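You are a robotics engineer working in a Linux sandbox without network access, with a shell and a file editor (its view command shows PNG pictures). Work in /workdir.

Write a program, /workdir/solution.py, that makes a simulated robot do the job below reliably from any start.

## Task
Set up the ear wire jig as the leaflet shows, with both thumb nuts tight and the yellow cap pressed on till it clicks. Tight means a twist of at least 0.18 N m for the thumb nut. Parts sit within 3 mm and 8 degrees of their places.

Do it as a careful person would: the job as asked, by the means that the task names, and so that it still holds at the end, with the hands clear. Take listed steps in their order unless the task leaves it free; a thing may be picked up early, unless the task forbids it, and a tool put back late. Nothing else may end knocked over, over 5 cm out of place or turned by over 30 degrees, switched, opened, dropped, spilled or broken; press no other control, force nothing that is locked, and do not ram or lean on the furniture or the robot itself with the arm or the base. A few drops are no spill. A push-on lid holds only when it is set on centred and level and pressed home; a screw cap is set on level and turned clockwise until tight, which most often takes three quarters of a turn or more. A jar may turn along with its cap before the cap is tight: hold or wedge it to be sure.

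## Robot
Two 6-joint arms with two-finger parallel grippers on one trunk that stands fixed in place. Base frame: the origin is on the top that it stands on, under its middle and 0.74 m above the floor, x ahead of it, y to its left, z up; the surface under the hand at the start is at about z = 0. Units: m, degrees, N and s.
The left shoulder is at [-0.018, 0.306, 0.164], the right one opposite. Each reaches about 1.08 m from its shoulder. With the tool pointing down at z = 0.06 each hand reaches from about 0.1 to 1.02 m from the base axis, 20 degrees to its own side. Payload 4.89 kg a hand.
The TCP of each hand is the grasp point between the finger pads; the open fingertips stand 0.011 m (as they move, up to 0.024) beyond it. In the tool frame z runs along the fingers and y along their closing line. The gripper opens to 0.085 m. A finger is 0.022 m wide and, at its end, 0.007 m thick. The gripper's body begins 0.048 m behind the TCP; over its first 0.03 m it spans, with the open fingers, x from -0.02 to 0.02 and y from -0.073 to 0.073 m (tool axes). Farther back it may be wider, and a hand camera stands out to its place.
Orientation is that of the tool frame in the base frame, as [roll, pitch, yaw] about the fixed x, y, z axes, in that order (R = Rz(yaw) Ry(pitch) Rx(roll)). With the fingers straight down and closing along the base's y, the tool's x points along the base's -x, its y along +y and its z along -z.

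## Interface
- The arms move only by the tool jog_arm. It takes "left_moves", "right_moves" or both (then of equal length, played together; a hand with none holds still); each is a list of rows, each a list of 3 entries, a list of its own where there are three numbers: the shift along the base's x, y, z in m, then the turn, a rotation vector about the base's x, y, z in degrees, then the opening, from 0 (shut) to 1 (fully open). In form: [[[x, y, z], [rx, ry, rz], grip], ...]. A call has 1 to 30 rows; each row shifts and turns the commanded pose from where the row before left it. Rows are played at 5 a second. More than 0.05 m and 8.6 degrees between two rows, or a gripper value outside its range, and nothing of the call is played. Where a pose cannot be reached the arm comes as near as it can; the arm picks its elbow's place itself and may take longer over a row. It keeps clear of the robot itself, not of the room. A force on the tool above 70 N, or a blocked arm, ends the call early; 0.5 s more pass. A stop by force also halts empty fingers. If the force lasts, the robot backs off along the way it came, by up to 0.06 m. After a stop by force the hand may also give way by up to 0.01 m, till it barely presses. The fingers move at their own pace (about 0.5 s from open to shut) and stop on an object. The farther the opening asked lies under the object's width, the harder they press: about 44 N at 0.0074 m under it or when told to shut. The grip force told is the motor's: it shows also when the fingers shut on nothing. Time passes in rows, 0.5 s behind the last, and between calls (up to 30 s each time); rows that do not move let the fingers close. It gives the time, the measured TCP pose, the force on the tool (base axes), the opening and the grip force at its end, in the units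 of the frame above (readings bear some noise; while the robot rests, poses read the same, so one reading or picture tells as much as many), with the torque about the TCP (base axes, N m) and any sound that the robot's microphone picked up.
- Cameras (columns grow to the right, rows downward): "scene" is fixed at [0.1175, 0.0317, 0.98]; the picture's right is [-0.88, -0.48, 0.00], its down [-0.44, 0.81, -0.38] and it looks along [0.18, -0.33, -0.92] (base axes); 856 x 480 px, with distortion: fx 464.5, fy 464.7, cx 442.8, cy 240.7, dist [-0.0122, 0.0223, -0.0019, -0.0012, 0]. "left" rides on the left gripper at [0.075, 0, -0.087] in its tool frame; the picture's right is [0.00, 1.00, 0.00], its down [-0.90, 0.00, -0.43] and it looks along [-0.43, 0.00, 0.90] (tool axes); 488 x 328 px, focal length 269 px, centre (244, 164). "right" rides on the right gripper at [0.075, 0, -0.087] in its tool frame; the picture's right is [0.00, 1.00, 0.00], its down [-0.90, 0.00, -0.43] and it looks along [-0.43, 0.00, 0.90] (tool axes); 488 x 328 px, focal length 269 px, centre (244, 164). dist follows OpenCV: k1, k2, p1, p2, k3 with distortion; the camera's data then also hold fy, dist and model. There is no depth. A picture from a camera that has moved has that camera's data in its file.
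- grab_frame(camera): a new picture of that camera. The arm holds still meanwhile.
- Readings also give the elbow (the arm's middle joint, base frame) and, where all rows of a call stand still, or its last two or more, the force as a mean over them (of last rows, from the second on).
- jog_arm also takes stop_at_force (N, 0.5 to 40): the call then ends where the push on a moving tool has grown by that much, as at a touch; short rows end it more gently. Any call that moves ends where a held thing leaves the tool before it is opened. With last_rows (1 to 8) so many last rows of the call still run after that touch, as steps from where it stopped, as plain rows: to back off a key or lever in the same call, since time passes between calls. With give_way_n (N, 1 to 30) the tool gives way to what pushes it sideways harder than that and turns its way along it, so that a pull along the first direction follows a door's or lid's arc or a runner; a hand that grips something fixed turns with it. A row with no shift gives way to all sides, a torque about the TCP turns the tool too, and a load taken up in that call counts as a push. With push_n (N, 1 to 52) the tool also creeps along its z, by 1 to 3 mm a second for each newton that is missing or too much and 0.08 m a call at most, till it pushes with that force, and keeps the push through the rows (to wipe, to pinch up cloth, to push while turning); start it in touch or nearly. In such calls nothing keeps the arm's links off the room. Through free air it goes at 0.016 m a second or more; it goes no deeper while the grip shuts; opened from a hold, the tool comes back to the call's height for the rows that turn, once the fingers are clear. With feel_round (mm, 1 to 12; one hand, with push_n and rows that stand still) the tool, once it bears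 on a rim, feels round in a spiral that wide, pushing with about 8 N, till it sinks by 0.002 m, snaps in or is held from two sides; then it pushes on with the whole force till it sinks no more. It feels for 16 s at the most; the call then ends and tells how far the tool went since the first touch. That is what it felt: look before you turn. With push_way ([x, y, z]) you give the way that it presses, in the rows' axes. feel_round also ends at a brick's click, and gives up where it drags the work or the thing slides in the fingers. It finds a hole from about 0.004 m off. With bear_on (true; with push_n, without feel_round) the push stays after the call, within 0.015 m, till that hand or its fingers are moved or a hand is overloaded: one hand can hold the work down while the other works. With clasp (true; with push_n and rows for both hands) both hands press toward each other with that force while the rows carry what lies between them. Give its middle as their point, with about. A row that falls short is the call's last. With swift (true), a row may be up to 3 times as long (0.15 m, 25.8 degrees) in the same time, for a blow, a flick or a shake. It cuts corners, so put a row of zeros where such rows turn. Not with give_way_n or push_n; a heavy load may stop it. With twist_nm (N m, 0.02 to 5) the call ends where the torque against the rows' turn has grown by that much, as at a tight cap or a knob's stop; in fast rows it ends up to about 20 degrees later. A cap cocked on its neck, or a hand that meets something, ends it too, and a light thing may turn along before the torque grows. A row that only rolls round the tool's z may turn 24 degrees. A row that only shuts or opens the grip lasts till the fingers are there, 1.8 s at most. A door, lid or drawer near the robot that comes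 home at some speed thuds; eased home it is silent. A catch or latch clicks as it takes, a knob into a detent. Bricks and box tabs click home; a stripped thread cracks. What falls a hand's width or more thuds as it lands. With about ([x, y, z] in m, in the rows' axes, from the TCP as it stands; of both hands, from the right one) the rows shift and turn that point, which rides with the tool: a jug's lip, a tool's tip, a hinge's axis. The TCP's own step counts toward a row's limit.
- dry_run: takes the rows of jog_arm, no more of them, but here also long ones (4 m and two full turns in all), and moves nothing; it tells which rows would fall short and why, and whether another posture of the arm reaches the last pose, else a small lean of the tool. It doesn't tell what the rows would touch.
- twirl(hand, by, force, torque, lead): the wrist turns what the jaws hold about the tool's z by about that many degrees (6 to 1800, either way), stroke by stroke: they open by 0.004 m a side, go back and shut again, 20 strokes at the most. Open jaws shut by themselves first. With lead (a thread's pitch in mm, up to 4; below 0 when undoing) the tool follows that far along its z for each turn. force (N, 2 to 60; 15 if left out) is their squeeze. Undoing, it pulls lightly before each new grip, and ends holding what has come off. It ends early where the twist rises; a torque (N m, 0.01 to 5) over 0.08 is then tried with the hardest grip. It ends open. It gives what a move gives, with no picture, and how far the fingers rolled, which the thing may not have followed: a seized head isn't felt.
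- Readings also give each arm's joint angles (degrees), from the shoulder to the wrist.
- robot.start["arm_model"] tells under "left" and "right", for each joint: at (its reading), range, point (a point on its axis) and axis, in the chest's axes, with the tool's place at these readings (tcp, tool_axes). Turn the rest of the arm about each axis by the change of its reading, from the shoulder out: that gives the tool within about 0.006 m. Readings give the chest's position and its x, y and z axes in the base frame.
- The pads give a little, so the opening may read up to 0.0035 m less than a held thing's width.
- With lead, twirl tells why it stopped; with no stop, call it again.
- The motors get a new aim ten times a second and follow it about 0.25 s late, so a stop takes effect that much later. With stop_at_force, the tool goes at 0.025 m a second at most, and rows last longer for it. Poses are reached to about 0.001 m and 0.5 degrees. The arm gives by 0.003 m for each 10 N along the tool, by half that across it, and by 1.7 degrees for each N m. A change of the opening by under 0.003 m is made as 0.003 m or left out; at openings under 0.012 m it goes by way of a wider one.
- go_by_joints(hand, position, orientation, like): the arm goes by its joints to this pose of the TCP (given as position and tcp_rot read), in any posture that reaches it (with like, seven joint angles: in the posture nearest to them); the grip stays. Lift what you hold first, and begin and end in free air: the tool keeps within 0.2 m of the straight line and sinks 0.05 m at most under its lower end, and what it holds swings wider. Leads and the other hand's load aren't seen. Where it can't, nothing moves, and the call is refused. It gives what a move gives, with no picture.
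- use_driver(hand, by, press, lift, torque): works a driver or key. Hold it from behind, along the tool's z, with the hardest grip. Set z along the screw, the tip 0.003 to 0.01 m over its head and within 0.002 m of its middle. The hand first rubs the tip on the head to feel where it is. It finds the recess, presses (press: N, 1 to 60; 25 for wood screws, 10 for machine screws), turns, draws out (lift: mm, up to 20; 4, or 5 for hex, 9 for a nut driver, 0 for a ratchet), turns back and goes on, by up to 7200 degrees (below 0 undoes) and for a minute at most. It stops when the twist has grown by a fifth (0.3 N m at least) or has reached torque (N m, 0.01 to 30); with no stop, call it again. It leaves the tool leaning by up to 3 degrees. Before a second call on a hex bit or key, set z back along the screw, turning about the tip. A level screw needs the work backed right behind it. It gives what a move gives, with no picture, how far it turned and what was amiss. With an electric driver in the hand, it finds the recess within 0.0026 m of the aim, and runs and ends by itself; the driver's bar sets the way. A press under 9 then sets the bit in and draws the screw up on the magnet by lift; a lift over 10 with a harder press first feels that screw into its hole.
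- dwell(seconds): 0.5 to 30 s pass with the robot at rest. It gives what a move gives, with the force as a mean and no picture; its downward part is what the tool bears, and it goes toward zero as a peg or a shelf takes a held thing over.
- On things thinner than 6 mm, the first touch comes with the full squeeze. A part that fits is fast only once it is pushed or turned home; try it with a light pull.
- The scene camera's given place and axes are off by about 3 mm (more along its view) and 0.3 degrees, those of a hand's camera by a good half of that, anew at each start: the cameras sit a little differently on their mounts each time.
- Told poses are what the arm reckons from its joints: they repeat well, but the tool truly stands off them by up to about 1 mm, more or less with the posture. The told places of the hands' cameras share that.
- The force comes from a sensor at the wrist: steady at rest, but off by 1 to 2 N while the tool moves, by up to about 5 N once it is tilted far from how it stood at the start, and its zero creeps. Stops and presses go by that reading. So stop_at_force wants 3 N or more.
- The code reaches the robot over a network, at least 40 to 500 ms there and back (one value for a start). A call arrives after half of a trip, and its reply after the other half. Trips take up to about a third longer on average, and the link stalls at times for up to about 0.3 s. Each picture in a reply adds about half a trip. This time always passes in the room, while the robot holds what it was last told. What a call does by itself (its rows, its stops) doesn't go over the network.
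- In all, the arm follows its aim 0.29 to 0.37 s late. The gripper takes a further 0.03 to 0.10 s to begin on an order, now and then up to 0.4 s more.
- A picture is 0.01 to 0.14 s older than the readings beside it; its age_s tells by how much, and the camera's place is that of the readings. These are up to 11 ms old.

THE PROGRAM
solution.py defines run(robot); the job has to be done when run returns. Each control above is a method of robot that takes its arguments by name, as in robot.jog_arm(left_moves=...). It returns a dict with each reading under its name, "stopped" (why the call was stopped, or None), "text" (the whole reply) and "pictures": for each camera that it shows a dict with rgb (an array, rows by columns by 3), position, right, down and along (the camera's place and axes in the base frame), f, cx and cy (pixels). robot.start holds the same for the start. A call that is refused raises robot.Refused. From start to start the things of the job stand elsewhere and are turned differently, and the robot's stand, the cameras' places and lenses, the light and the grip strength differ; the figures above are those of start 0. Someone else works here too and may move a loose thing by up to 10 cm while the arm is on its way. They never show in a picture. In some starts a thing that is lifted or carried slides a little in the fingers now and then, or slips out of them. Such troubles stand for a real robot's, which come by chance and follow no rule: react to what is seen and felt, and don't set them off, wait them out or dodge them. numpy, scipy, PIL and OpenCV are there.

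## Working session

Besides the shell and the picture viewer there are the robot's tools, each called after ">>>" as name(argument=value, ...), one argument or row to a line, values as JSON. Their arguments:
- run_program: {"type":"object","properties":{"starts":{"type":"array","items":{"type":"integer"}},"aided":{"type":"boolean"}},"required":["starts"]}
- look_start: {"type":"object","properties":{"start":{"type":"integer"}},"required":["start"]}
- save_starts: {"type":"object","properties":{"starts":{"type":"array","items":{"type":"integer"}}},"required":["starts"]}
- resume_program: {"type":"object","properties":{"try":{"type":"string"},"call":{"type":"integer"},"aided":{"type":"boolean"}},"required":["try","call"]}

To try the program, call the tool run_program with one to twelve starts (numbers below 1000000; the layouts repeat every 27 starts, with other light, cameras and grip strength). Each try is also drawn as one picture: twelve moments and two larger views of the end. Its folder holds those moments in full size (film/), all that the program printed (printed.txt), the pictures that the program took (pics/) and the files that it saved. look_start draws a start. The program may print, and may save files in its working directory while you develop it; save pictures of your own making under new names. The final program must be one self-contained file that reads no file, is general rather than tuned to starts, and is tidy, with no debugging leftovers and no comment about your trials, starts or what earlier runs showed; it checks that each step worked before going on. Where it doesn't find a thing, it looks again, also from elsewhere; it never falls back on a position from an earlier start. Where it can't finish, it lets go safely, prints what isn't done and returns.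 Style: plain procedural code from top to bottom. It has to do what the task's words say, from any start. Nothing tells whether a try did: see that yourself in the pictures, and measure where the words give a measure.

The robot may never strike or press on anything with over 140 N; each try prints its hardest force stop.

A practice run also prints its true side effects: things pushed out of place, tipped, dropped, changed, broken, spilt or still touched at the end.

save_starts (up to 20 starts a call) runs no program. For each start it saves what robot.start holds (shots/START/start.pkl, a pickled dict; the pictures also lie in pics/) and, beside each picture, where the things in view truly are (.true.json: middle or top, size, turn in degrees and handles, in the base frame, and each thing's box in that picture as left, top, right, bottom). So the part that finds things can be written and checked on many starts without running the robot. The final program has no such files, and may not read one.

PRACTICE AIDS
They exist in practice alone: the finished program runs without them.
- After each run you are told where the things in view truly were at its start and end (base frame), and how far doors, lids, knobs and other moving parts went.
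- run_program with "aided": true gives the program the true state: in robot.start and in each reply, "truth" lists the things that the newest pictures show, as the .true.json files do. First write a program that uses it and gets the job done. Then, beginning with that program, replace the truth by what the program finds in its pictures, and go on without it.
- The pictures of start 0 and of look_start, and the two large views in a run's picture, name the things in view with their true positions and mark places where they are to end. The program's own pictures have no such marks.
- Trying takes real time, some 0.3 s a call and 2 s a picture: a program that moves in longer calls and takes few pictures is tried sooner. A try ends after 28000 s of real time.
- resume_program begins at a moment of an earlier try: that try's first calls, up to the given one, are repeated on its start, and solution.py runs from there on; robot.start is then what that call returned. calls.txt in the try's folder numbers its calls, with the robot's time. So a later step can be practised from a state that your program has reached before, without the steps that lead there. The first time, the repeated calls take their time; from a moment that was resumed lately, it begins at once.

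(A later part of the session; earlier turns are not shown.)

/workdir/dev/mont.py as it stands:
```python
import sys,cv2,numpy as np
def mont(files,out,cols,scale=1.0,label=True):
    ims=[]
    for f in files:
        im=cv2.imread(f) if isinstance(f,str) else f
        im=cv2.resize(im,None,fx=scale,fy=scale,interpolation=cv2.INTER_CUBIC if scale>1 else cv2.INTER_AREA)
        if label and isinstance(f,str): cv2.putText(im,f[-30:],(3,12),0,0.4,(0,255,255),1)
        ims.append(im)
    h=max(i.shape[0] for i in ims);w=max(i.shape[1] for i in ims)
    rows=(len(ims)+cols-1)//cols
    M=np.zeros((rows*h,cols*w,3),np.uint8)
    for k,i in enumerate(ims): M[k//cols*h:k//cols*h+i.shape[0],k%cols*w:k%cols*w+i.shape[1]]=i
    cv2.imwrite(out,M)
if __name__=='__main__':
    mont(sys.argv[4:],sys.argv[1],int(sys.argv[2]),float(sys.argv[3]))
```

>>> run_program(
  starts=[0],
  aided=true,
)

```text
start 0: the program ran to its end; ended at 27 s after 25 calls; force stops 0; side effects: none; picture: runs/004_start0/film.png
truly, at the start (base frame, m): large former middle [0.427, -0.415, 0.017], turned -87.0 degrees; stop peg middle [0.214, -0.279, 0.017], turned 153.0 degrees; stop peg middle [0.495, -0.353, 0.017], turned 142.0 degrees; wire guide middle [0.182, -0.21, 0.006], turned 130.0 degrees; bending lever middle [0.445, -0.198, 0.013], turned 88.0 degrees; nylon roller middle [0.14, -0.134, 0.007], turned -178.0 degrees; thumb nut middle [0.377, -0.006, 0.008], turned 9.0 degrees; thumb nut middle [0.255, 0.071, 0.008], turned 25.0 degrees; pivot cap middle [0.367, -0.066, 0.008], turned -39.0 degrees; ladybird eye middle [0.491, 0.106, 0.007], turned 90.0 degrees; ladybird head middle [0.427, 0.125, 0.006], turned -90.0 degrees; ladybird eye middle [0.491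, 0.156, 0.007], turned 90.0 degrees; right wing case middle [0.312, 0.137, 0.006], turned -90.0 degrees; ladybird spot middle [0.491, 0.208, 0.007], turned 90.0 degrees; leaflet middle [0.625, -0.297, 0.133], turned -90.0 degrees; ladybird collar middle [0.426, 0.23, 0.006], turned -90.0 degrees
truly, at the end (base frame, m): large former middle [0.427, -0.415, 0.017], turned -87.0 degrees; small former middle [0.226, -0.36, 0.017], turned 174.0 degrees; stop peg middle [0.214, -0.279, 0.017], turned 153.0 degrees; stop peg middle [0.495, -0.353, 0.017], turned 142.0 degrees; stop peg middle [0.16, -0.327, 0.017], turned -97.0 degrees; wire guide middle [0.182, -0.21, 0.006], turned 130.0 degrees; bending lever middle [0.445, -0.198, 0.013], turned 88.0 degrees; nylon roller middle [0.14, -0.134, 0.007], turned -178.0 degrees; thumb nut middle [0.377, -0.006, 0.008], turned 9.0 degrees; thumb nut middle [0.255, 0.071, 0.008], turned 25.0 degrees; pivot cap middle [0.367, -0.066, 0.008], turned -39.0 degrees; leaflet middle [0.625, -0.297, 0.133], turned -90.0 degrees; ladybird collar middle [0.426, 0.23, 0.006], turned -90.0 degrees; ladybird spot middle [0.491, 0.26, 0.007], turned 90.0 degrees; left wing case middle [0.312, 0.233, 0.006], turned -90.0 degrees; ladybird eye middle [0.491, 0.106, 0.007], turned 90.0 degrees
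 1 (row 1: the arm would meet the robot's body; short by 0.089 m and 0.0 degrees; no clear posture reaches the last pose from here; it does with the tool turned by [-30.0, 0.0, 0.0] degrees about the base axes)", 'truth': [{'name': 'large former', 'centre': [0.427, -0.415, 0.017], 'size': [0.034, 0.034, 0.034], 'yaw': -87.0, 'tilt': 0, 'foot_top_z': [0.0, 0.034]}, {'name': 'small former', 'centre': [0.226, -0.36, 0.017], 'size': [0.022, 0.022, 0.034], 'yaw': 174.0, 'tilt': 0, 'foot_top_z': [0.0, 0.034]}, {'name': 'stop peg', 'centre': [0.214, -0.279, 0.017], 'size': [0.013, 0.013, 0.034], 'yaw': 153.0, 'tilt': 0, 'foot_top_z': [0.0, 0.034]}, {'name': 'stop peg', 'centre': [0.495, -0.353, 0.017], 'size': [0.013, 0.013, 0.034], 'yaw': 142.0, 'tilt': 0, 'foot_top_z': [0.0, 0.034]}, {'name': 'stop peg', 'centre': [0.16, -0.327, 0.017], 'size': [0.013, 0.013, 0.034], 'yaw': -97.0, 'tilt': 0, 'foot_top_z': [0.0, 0.034]}, {'name': 'wire guide', 'centre': [0.182, -0.21, 0.006], 'size': [0.024, 0.1, 0.012], 'yaw': 130.0, 'tilt': 0, 'foot_top_z': [0.0, 0.012]}, {'name': 'bending lever', 'centre': [0.445, -0.198, 0.013], 'size': [0.177, 0.024, 0.026], 'yaw': 88.0, 'tilt': 0, 'foot_top_z': [0.0, 0.026]}, {'name': 'nylon roller', 'centre': [0.14, -0.134, 0.007], 'size': [0.02, 0.02, 0.014], 'yaw': -178.0, 'tilt': 0, 'foot_top_z': [0.0, 0.014]}, {'name': 'thumb nut', 'centre': [0.377, -0.006, 0.008], 'size': [0.026, 0.026, 0.015], 'yaw': 9.0, 'tilt': 0, 'foot_top_z': [0.0, 0.015]}, {'name': 'thumb nut', 'centre': [0.255, 0.071, 0.008], 'size': [0.026, 0.026, 0.015], 'yaw': 25.0, 'tilt': 0, 'foot_top_z': [0.0, 0.015]}, {'name': 'pivot cap', 'centre': [0.367, -0.066, 0.008], 'size': [0.022, 0.022, 0.015], 'yaw': -39.0, 'tilt': 0, 'foot_top_z': [0.0, 0.015]}, {'name': 'leaflet', 'centre':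 [0.625, -0.297, 0.133], 'size': [0.42, 0.193, 0.265], 'yaw': -90.0, 'tilt': 0, 'foot_top_z': [0.0, 0.265]}, {'name': 'ladybird collar', 'centre': [0.426, 0.23, 0.006], 'size': [0.084, 0.019, 0.011], 'yaw': -90.0, 'tilt': 0, 'foot_top_z': [0.0, 0.011]}, {'name': 'ladybird spot', 'centre': [0.491, 0.26, 0.007], 'size': [0.02, 0.02, 0.014], 'yaw': 90.0, 'tilt': 0, 'foot_top_z': [0.0, 0.014]}, {'name': 'left wing case', 'centre': [0.312, 0.233, 0.006], 'size': [0.055, 0.112, 0.011], 'yaw': -90.0, 'tilt': 0, 'foot_top_z': [0.0, 0.011]}, {'name': 'ladybird eye', 'centre': [0.491, 0.106, 0.007], 'size': [0.016, 0.016, 0.013], 'yaw': 90.0, 'tilt': 0, 'foot_top_z': [0.0, 0.013]}], 'pictures': {}}
```

```bash
cd /workdir; ls runs/004_start0 runs/004_start0/pics; cut -c1-330 runs/004_start0/printed.txt; head -30 runs/004_start0/calls.txt | cut -c1-150
```

```text
runs/004_start0:
calls.txt
film
film.png
pics
printed.txt
solution.py

runs/004_start0/pics:
000_left.json
000_left.png
000_right.json
000_right.png
000_scene.json
000_scene.png
003_right.json
003_right.png
006_right.json
006_right.png
008_right.json
008_right.png
010_right.json
010_right.png
013_right.json
013_right.png
015_right.json
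015_right.png
017_right.json
017_right.png
020_right.json
020_right.png
022_right.json
022_right.png
024_right.json
024_right.png
027_right.json
027_right.png
028_scene.json
028_scene.png
[{'name': 'large former', 'centre': [0.427, -0.415, 0.017], 'size': [0.034, 0.034, 0.034], 'yaw': -87.0, 'tilt': 0, 'foot_top_z': [0.0, 0.034]}, {'name': 'stop peg', 'centre': [0.214, -0.279, 0.017], 'size': [0.013, 0.013, 0.034], 'yaw': 153.0, 'tilt': 0, 'foot_top_z': [0.0, 0.034]}, {'name': 'stop peg', 'centre': [0.495, -0.353
move left [0.4 0.3 0.3] err [-0.2 -0.6 -0.2] [-0.2 -0.   0. ] F [0.0, -0.5, 0.4] t 2.5 q [-2.4, -21.7, 0.0, 114.2, 92.5, 89.8, -2.4]
clock: 2.5
left_position: [0.3998, 0.2994, 0.2998]
left_tcp_rot: [-179.8, 0.0, -180.0]
left_force: [0.0, -0.5, 0.4]
left_moment: [0.07, -0.01, 0.01]
left_opening: 0.0852
left_grasp_force: 0.1
left_joint angles: [-2.4, -21.7, 0.0, 114.2, 92.5, 89.8, -2.4]
left_elbow: [-0.097, 0.406, 0.5589]
right_position: [0.4509, -0.5361, 0.3034]
right_tcp_rot: [180.0, 0.1, 180.0]
right_force: [-0.2, 0.0, 0.1]
right_moment: [-0.01, -0.03, 0.01]
right_opening: 0.0852
right_grasp_force: 0.1
right_joint angles: [-35.8, -14.4, 0.0, 108.8, 94.5, 89.9, -35.8]
right_elbow: [-0.0222, -0.3521, 0.576]
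left joints allow a turn about the tool's z of: [170.0, -170.0]
chest position: [-0.0, 0.0, 0.1641]
chest axes: [[1.0, 0.0001, 0.0], [-0.0001, 1.0, 0.0], [0.0, 0.0, 1.0]] dict_keys([])
move right [ 0.55 -0.42  0.25] err [-0.1  0.5  0.2] [-0.3  0.2  0.2] F [1.2, -0.7, -0.6] t 4.3 q [-20.6, -13.1, 0.0, 126.9, 140.2, 80.7, -18.7]
move right [ 0.55 -0.3   0.25] err [-0.4 -1.1 -0.7] [ 0.4 -0.2 -0.1] F [1.3, -1.7, -0.8] t 6.5 q [-2.5, -9.9, 0.0, 125.1, 143.4, 88.6, -1.9]
move right [ 0.55 -0.18  0.25] err [0.4 0.7 0.3] [-0.2  0.  -0.1] F [0.7, -1.0, -1.1] t 8.8 q [15.2, -2.0, 0.0, 117.8, 142.9, 97.3, 13.5]
move right [ 0.51 -0.18  0.18] err [-0.1 -0.6  0. ] [-0.1 -0.1 -0.1] F [1.0, -0.9, -0.9] t 10.7 q [16.7, -1.0, 0.0, 129.0, 155.0, 97.9, 14.9]
move right [ 0.51 -0.3   0.18] err [-0.1  0.  -0.1] [ 0.2 -0.1  0.1] F [1.1, -0.8, -1.1] t 12.7 q [-2.6, -9.5, 0.0, 136.7, 155.3, 88.6, -2.3]
move right [ 0.51 -0.42  0.18] err [-0.1 -0.4 -0.1] [0.2 0.2 0.3] F [0.5, -1.2, -0.7] t 14.8 q [-23.7, -13.8, 0.0, 139.0, 150.8, 79.0, -21.4]
move right [ 0.5  -0.4   0.11] err [-0.2  0.7 -0.5] [-0.2  0.1 -0.2] F [1.1, -0.5, -0.9] t 16.8 q [-20.4, -4.4, 0.0, 146.4, 168.5, 80.9, -18.1]
move right [ 0.5  -0.2   0.11] err [0.  0.3 0.3] [-0.  0.  0.] F [1.3, -0.7, -0.6] t 19.4 q [14.1, 5.4, 0.0, 136.6, 169.2, 96.6, 12.5]
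taken
move right [ 0.38 -0.27  0.12] err [ 0.  -0.1  0.7] [ 0.5 -0.5  0.2] F [0.3, 0.3, -0.5] t 21.6 q [2.5, -14.2, 0.0, 137.3, 123.7, 89.5, 2.3]
move right [ 0.38 -0.27  0.08] err [-0.5 -0.5 -0.2] [-0.6  0.4 -0.3] F [-0.5, 0.0, 0.4] t 23.3 q [3.2, -8.4, 0.0, 140.3, 131.4, 90.6, 3.5]
[{'name': 'large former', 'centre': [0.427, -0.415, 0.017], 'size': [0.034, 0.034, 0.034], 'yaw': -87.0, 'tilt': 0, 'foot_top_z': [0.0, 0.034]}, {'name': 'stop peg', 'centre': [0.214, -0.279, 0.017], 'size': [0.013, 0.013, 0.034], 'yaw': 153.0, 'tilt': 0, 'foot_top_z': [0.0, 0.034]}, {'name': 'stop peg', 'centre': [0.495, -0.353
move right [ 0.45 -0.2   0.07] err [ 0.1  0.5 -0.9] [-0.1  0.3  0.2] F [-0.2, -0.2, 0.0] t 25.5 q [12.1, 6.6, 0.0, 127.8, 134.2, 90.0, 11.8]
{'stopped': None, 'text': "right hand would fall short: row 1 (row 1: the arm would meet the robot's body; short by 0.089 m and 0.0 degrees; no clear posture reaches the last pose from here; it does with the tool turned by [-30.0, 0.0, 0.0] degrees about the base axes)", 'right hand would fall short': "row 1 (row 1: the arm woul
1 2.5 s jog_arm
2 4.3 s jog_arm
3 4.6 s grab_frame
4 6.5 s jog_arm
5 6.9 s grab_frame
6 8.8 s jog_arm
7 9.1 s grab_frame
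8 10.7 s jog_arm
9 11.0 s grab_frame
10 12.7 s jog_arm
11 13.1 s grab_frame
12 14.8 s jog_arm
13 15.2 s grab_frame
14 16.8 s jog_arm
15 17.2 s grab_frame
16 19.4 s jog_arm
17 19.7 s grab_frame
18 21.6 s jog_arm
19 21.9 s grab_frame
20 23.3 s jog_arm
21 23.7 s grab_frame
22 25.5 s jog_arm
23 25.9 s grab_frame
24 26.4 s grab_frame
25 26.8 s dry_run
```

View /workdir/runs/004_start0/film.png

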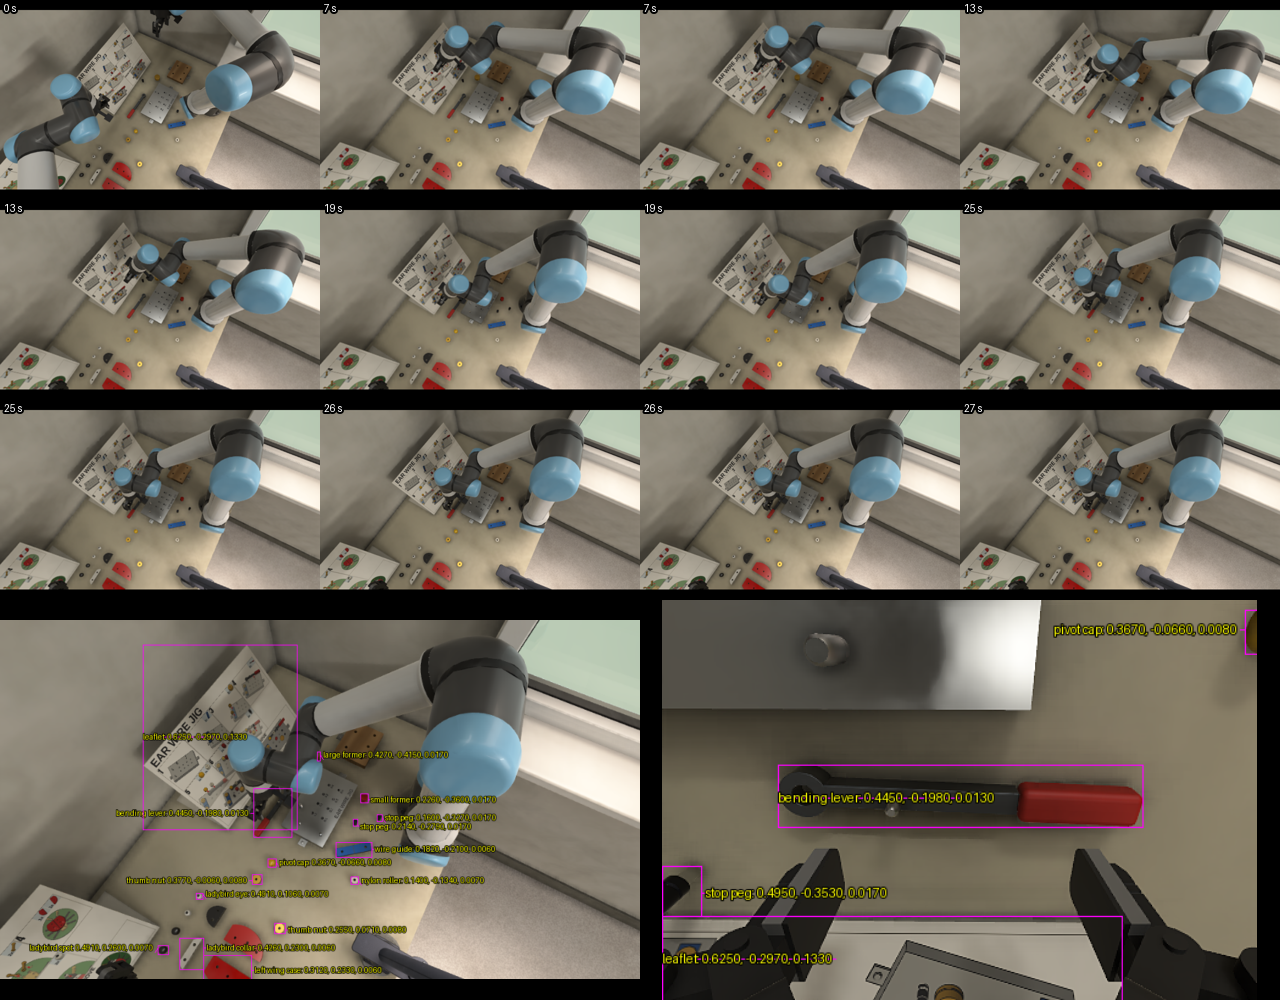

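```bash
cd /workdir; python3 -c "
import sys;sys.path.insert(0,'dev')
from mont import *
fs=['008','006','003','010','013','015','020','017']
mont([cv2.imread(f'runs/004_start0/pics/{f}_right.png')[::-1,::-1].copy() for f in fs],'dev/m1.png',3,1.35)
mont([cv2.imread(f'runs/004_start0/pics/{f}_right.png')[::-1,::-1].copy() for f in ['022','024','027']],'dev/m2.png',2,1.7)
"
```

```text
(no output)
```

View /workdir/dev/m1.png

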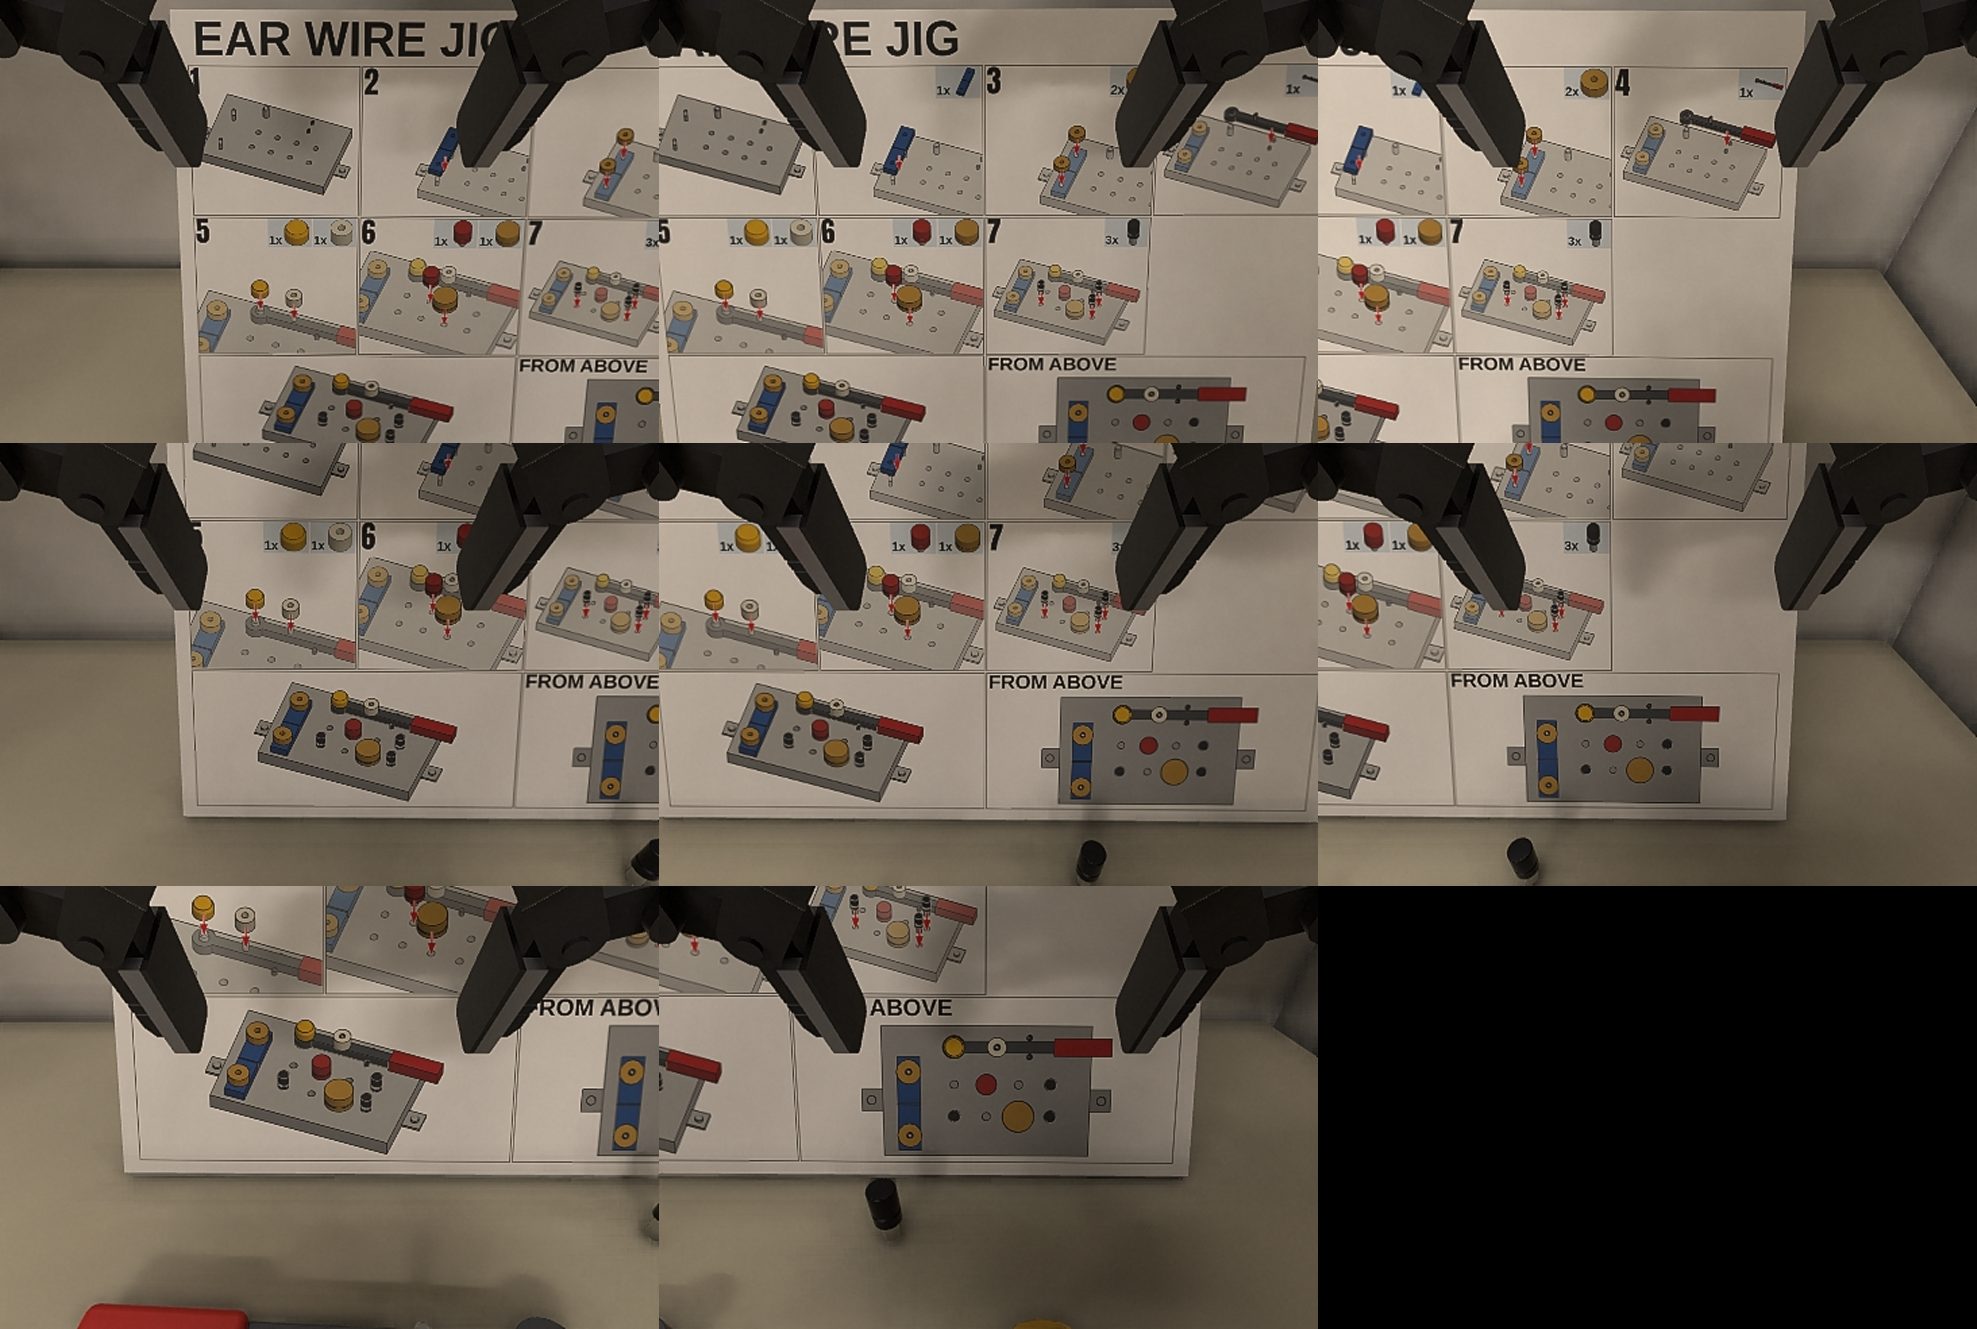

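View /workdir/dev/m2.png

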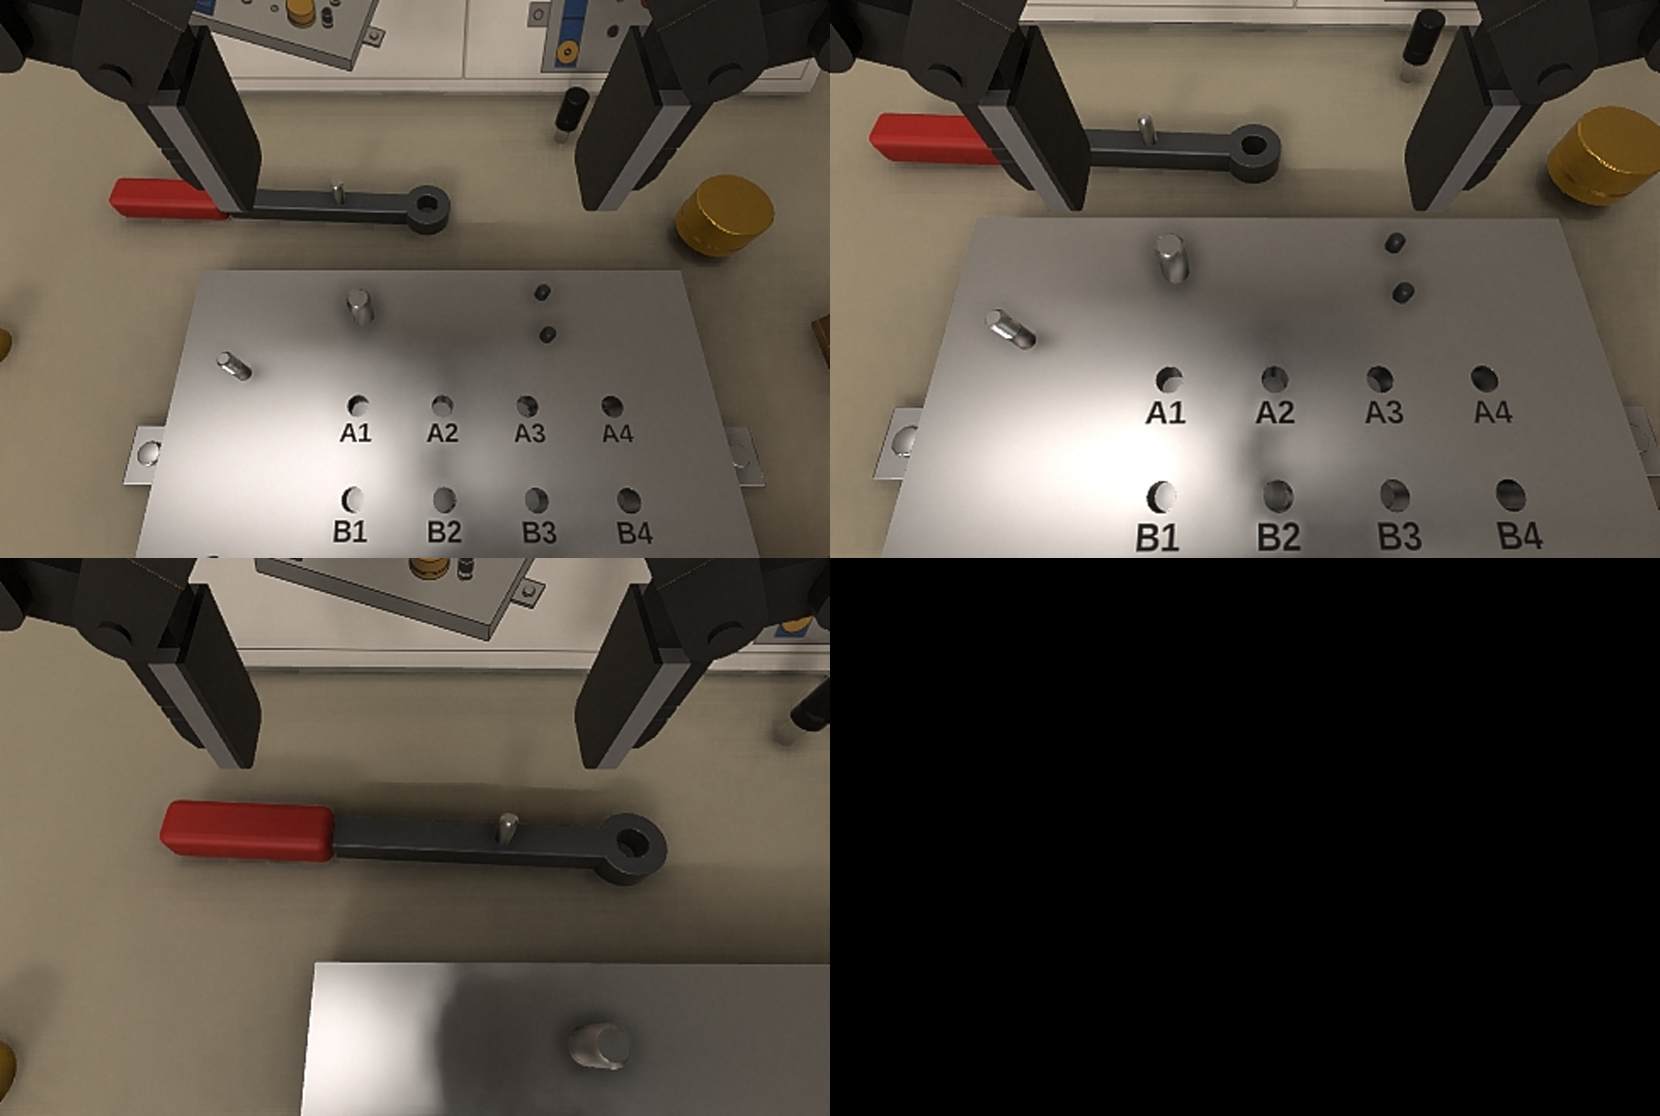

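```bash
cd /workdir; cat > dev/util.py <<'E'
import numpy as np, cv2, json, pickle, glob, os
def load(path):
    d=json.load(open(path.replace('.png','.json')))
    d={k:(np.array(v) if isinstance(v,list) else v) for k,v in d.items()}
    d['rgb']=cv2.imread(path)[:,:,::-1].copy(); return d
def proj(c,P):
    P=np.asarray(P,float); Q=(P-c['position'])@np.array([c['right'],c['down'],c['along']]).T
    z=np.maximum(Q[...,2],1e-3); x=Q[...,0]/z; y=Q[...,1]/z
    if 'dist' in c:
        k1,k2,p1,p2,k3=c['dist']; r=np.minimum(x*x+y*y,2); s=1+k1*r+k2*r*r+k3*r**3
        x,y=x*s+2*p1*x*y+p2*(r+2*x*x), y*s+p1*(r+2*y*y)+2*p2*x*y
    return np.stack([c['f']*x+c['cx'],c.get('fy',c['f'])*y+c['cy']],-1)
def ray(c,uv):
    uv=np.asarray(uv,float)
    K=np.array([[c['f'],0,c['cx']],[0,c.get('fy',c['f']),c['cy']],[0,0,1]])
    n=cv2.undistortPoints(uv.reshape(-1,1,2),K,np.array(c.get('dist',[0]*5),float)).reshape(uv.shape)
    return n[...,:1]*c['right']+n[...,1:]*c['down']+c['along']
def back(c,uv,z=0):
    d=ray(c,uv); return c['position']+d*((z-c['position'][2])/d[...,2:])
def tri(obs):
    A=np.zeros((3,3));b=np.zeros(3)
    for c,uv in obs:
        d=ray(c,uv);d/=np.linalg.norm(d);M=np.eye(3)-np.outer(d,d);A+=M;b+=M@c['position']
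    return np.linalg.solve(A,b)
def ortho(c,x0,x1,y0,y1,res,z=0):
    X,Y=np.meshgrid(np.arange(x1,x0,-res),np.arange(y1,y0,-res),indexing='ij')
    uv=proj(c,np.stack([X,Y,0*X+z],-1)).astype(np.float32)
    return cv2.remap(c['rgb'],uv[...,0],uv[...,1],cv2.INTER_CUBIC)
def save(name,im): cv2.imwrite(name,np.ascontiguousarray(im[:,:,::-1]) if im.ndim==3 else im)
def grid(ims,cols):
    h=max(i.shape[0] for i in ims);w=max(i.shape[1] for i in ims)
    M=np.zeros(((len(ims)+cols-1)//cols*h,cols*w,3),np.uint8)
    for k,i in enumerate(ims): M[k//cols*h:k//cols*h+i.shape[0],k%cols*w:k%cols*w+i.shape[1]]=i if i.ndim==3 else i[...,None]
    return M
def truth(s):
    seen={}
    for c in ['scene','left','right']:
        for t in json.load(open(f'/workdir/shots/{s}/pics/000_{c}.true.json'))['things']: seen[(t['name'],tuple(t['centre']))]=t
    return list(seen.values())
E
cd dev; python3 -c "
from util import *
for s in range(40):
    print(s,[(t['centre'][:2]) for t in truth(s) if t['name']=='ladybird head'],[t['centre'][1] for t in truth(s) if t['name']=='ladybird eye'],load(f'../shots/{s}/pics/000_scene.png')['position'],load(f'../shots/{s}/pics/000_right.png')['f'],[t['centre'] for t in truth(s) if t['name']=='bending lever'])
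ims=[]
for s in [0,2,3,4,24,17]:
    im=ortho(load(f'../shots/{s}/pics/000_scene.png'),-0.2,0.9,-1.2,0.3,0.0025)
    r=ortho(load(f'../shots/{s}/pics/000_right.png'),-0.2,0.9,-1.2,0.3,0.0025)
    im[r.sum(2)>0]=r[r.sum(2)>0]
    im[::40,::4]=255;im[::4,::40]=255
    ims.append(im)
save('m1.png',grid(ims,3))
"
```

```text
0 [[0.427, 0.125]] [0.106, 0.156] [0.1175 0.0317 0.98  ] 268.9 [[0.445, -0.198, 0.013]]
1 [[0.427, 0.075]] [0.056, 0.106] [0.045  0.5162 0.3162] 268.9 [[0.433, -0.374, 0.013]]
2 [[0.427, -0.175]] [-0.144] [ 0.0776 -0.4371  1.1103] 268.9 [[0.136, -0.258, 0.013]]
3 [[0.427, 0.125]] [0.106, 0.156] [ 0.1204 -0.2223  1.018 ] 268.9 [[0.453, -0.489, 0.013]]
4 [[0.427, -0.175]] [-0.144] [-0.0855 -0.5464  1.4491] 268.9 [[0.163, -0.594, 0.013]]
5 [[0.427, 0.125]] [0.106, 0.156] [-0.0082  0.1929  0.8854] 268.9 [[0.139, -0.27, 0.013]]
6 [[0.427, 0.125]] [0.106, 0.156] [-0.1495  0.1981  0.8457] 268.9 [[0.452, -0.28, 0.013]]
7 [[0.427, 0.125]] [0.106, 0.156] [ 0.027  -0.0023  0.9741] 268.9 [[0.451, -0.281, 0.013]]
8 [[0.427, 0.025]] [0.006, 0.056] [-0.1015 -0.0289  0.8462] 268.9 [[0.472, -0.118, 0.013]]
9 [] [-0.144, -0.194] [-0.1316 -0.0622  0.8493] 268.9 [[0.258, -0.419, 0.013]]
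10 [] [-0.044, -0.094] [-0.1266  0.291   0.6518] 268.9 [[0.459, -0.495, 0.013]]
11 [] [-0.044, -0.094] [-0.0301  0.3627  1.2184] 268.9 [[0.225, -0.275, 0.013]]
12 [[0.427, 0.125]] [0.106, 0.156] [0.0319 0.1949 0.8355] 268.9 [[0.452, -0.351, 0.013]]
13 [[0.427, -0.025]] [-0.044, 0.006] [-0.1058 -0.0376  0.8467] 268.9 [[0.223, -0.366, 0.013]]
14 [[0.427, 0.125]] [0.106, 0.156] [-0.597   0.5612  0.8022] 268.9 [[0.393, -0.432, 0.013]]
15 [[0.377, 0.025]] [0.006, 0.056] [-0.1039 -0.0354  0.8472] 268.9 [[0.391, -0.379, 0.013]]
16 [[0.427, 0.125]] [0.106, 0.156] [-0.0852  0.3663  1.1395] 268.9 [[0.461, -0.289, 0.013]]
17 [[0.427, -0.075]] [-0.094, -0.044] [ 0.1112 -0.6688  1.0521] 268.9 [[0.443, -0.481, 0.013]]
18 [] [] [-0.1831  0.433   1.066 ] 268.9 [[0.427, -0.64, 0.013]]
19 [[0.427, 0.075]] [0.056, 0.106] [0.1191 0.4741 0.4682] 268.9 [[0.462, -0.274, 0.013]]
20 [[0.427, 0.125]] [0.106, 0.156] [-0.1784  0.1915  0.8471] 268.9 [[0.416, 0.031, 0.013]]
21 [[0.427, -0.075]] [-0.044, -0.094] [-0.0818  0.443   1.1183] 268.9 [[0.415, -0.641, 0.014]]
22 [] [-0.194] [-0.1421 -0.0613  0.8448] 268.9 [[0.414, -0.674, 0.013]]
23 [[0.427, 0.075]] [0.056, 0.106] [-0.6664  0.4894  0.5453] 268.9 [[0.417, -0.332, 0.013]]
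24 [[0.427, 0.125]] [0.106, 0.156] [-0.1804  0.2502  0.75  ] 268.9 [[0.335, -0.141, 0.013]]
25 [[0.427, -0.075]] [-0.044, -0.094] [-0.1345 -0.0546  0.8416] 268.9 [[0.435, -0.419, 0.013]]
26 [[0.427, 0.125]] [0.106, 0.156] [-0.2095  0.3152  1.1563] 268.9 [[0.454, -0.214, 0.013]]
27 [[0.427, 0.125]] [0.106, 0.156] [-0.0255  0.2149  0.8373] 268.9 [[0.445, -0.198, 0.013]]
28 [[0.427, 0.075]] [0.056, 0.106] [-0.0303  0.4055  1.0723] 268.9 [[0.433, -0.374, 0.013]]
29 [] [-0.144, -0.194] [-0.1171 -0.0536  0.8496] 268.9 [[0.136, -0.258, 0.013]]
30 [[0.427, 0.125]] [0.106, 0.156] [ 0.1083 -0.1868  1.012 ] 268.9 [[0.453, -0.488, 0.013]]
31 [[0.427, -0.175]] [-0.144, -0.194] [-0.0825 -0.5468  1.4789] 268.9 [[0.163, -0.594, 0.013]]
32 [[0.427, 0.125]] [0.106, 0.156] [-0.0346  0.1535  0.9014] 268.9 [[0.139, -0.27, 0.013]]
33 [] [0.106, 0.156] [-0.4436  0.5103  0.8974] 268.9 [[0.452, -0.28, 0.013]]
34 [[0.427, 0.125]] [0.106, 0.156] [ 0.0994 -0.0703  0.9966] 268.9 [[0.451, -0.281, 0.013]]
35 [[0.427, 0.025]] [0.006, 0.056] [-0.2316  0.3692  0.4329] 268.9 [[0.472, -0.118, 0.013]]
36 [[0.427, -0.175]] [-0.144, -0.194] [-0.1089 -0.0521  0.8547] 268.9 [[0.258, -0.419, 0.013]]
37 [[0.427, -0.075]] [-0.044, -0.094] [-0.1005 -0.0423  0.8547] 268.9 [[0.459, -0.495, 0.013]]
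38 [] [-0.044, -0.094] [0.0766 0.402  1.1928] 268.9 [[0.225, -0.275, 0.013]]
39 [[0.427, 0.125]] [0.106, 0.156] [-0.0261  0.2547  0.7644] 268.9 [[0.452, -0.351, 0.013]]
```

View /workdir/dev/m1.png

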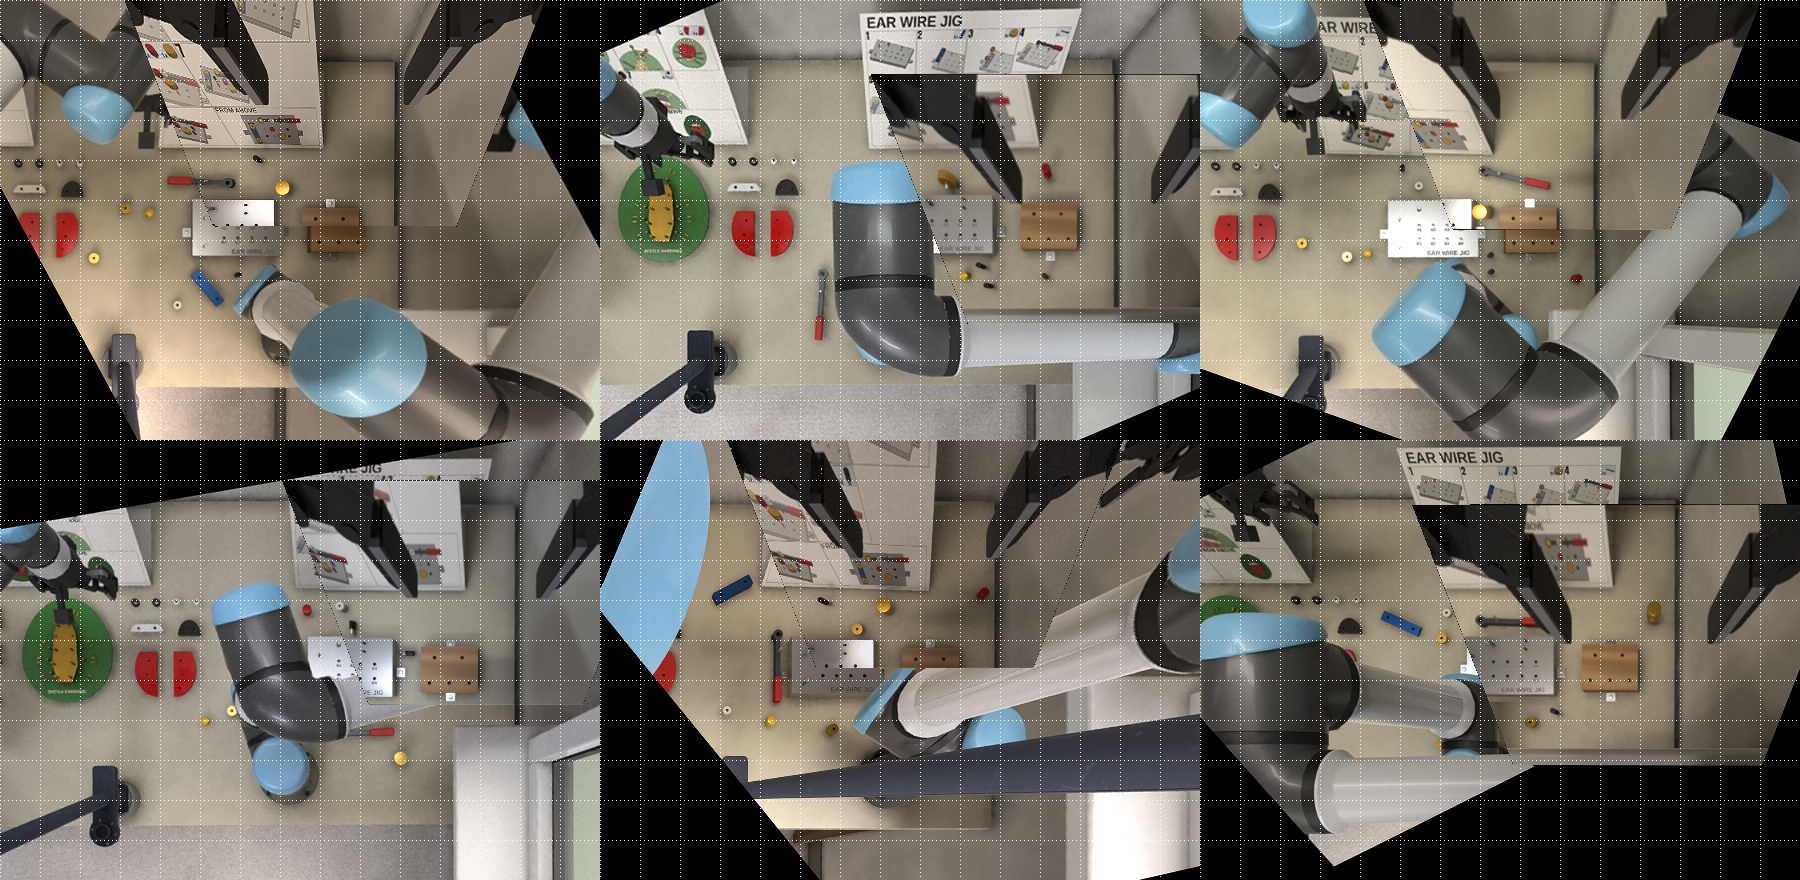

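```bash
cd /workdir/dev; cat >> util.py <<'E'
OFFY=[0,-.05,-.3,0,-.3,0,0,0,-.1,-.3,-.2,-.2,0,-.15,0,-.1,0,-.2,-.3,-.05,0,-.2,-.35,-.05,0,-.2,0]
def off(s): return np.array([-.05 if s%27==15 else 0,OFFY[s%27],0])
def wire(im,c,lo,hi,col=(255,0,255)):
    import itertools
    C=np.array(list(itertools.product(*zip(lo,hi))))
    for i in range(8):
        for j in range(i):
            if bin(i^j).count('1')==1:
                P=np.linspace(C[i],C[j],40);P=P[(P-c['position'])@c['along']>0.1]
                if len(P): cv2.polylines(im,[proj(c,P).astype(np.int32)],False,col,1)
E
python3 -c "
from util import *
def cam(s,n='scene'):
    c=load(f'../shots/{s}/pics/000_{n}.png'); c['position']=c['position']-off(s); return c
p=tri([(cam(4),(587,274)),(cam(10),(613,129)),(cam(23),(568,161)),(cam(14),(556,131))]);print(p)
ims=[]
for s in [14,23,10,4]:
    c=cam(s); im=c['rgb'].copy(); o=off(s)
    wire(im,c,[-0.6,-0.72,p[2]-0.03],[p[0],p[1],p[2]])
    wire(im,c,[-0.06,-0.69,0],[0.75,0.5,0],(0,255,0))
    wire(im,c,[0.8,-0.71,-0.74],[0.8,-0.71,1],(255,0,0))
    wire(im,c,[-0.8,-0.71,-0.74],[0.8,-0.71,-0.74],(255,0,0))
    wire(im,c,np.array([-0.045,-0.045,0])-o,np.array([0.075,0.045,0.1])-o,(0,255,255))
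    ims.append(im)
save('m1.png',grid(ims,2))
"
```

```text
[ 0.12133385 -0.47905451  0.2882228 ]
```

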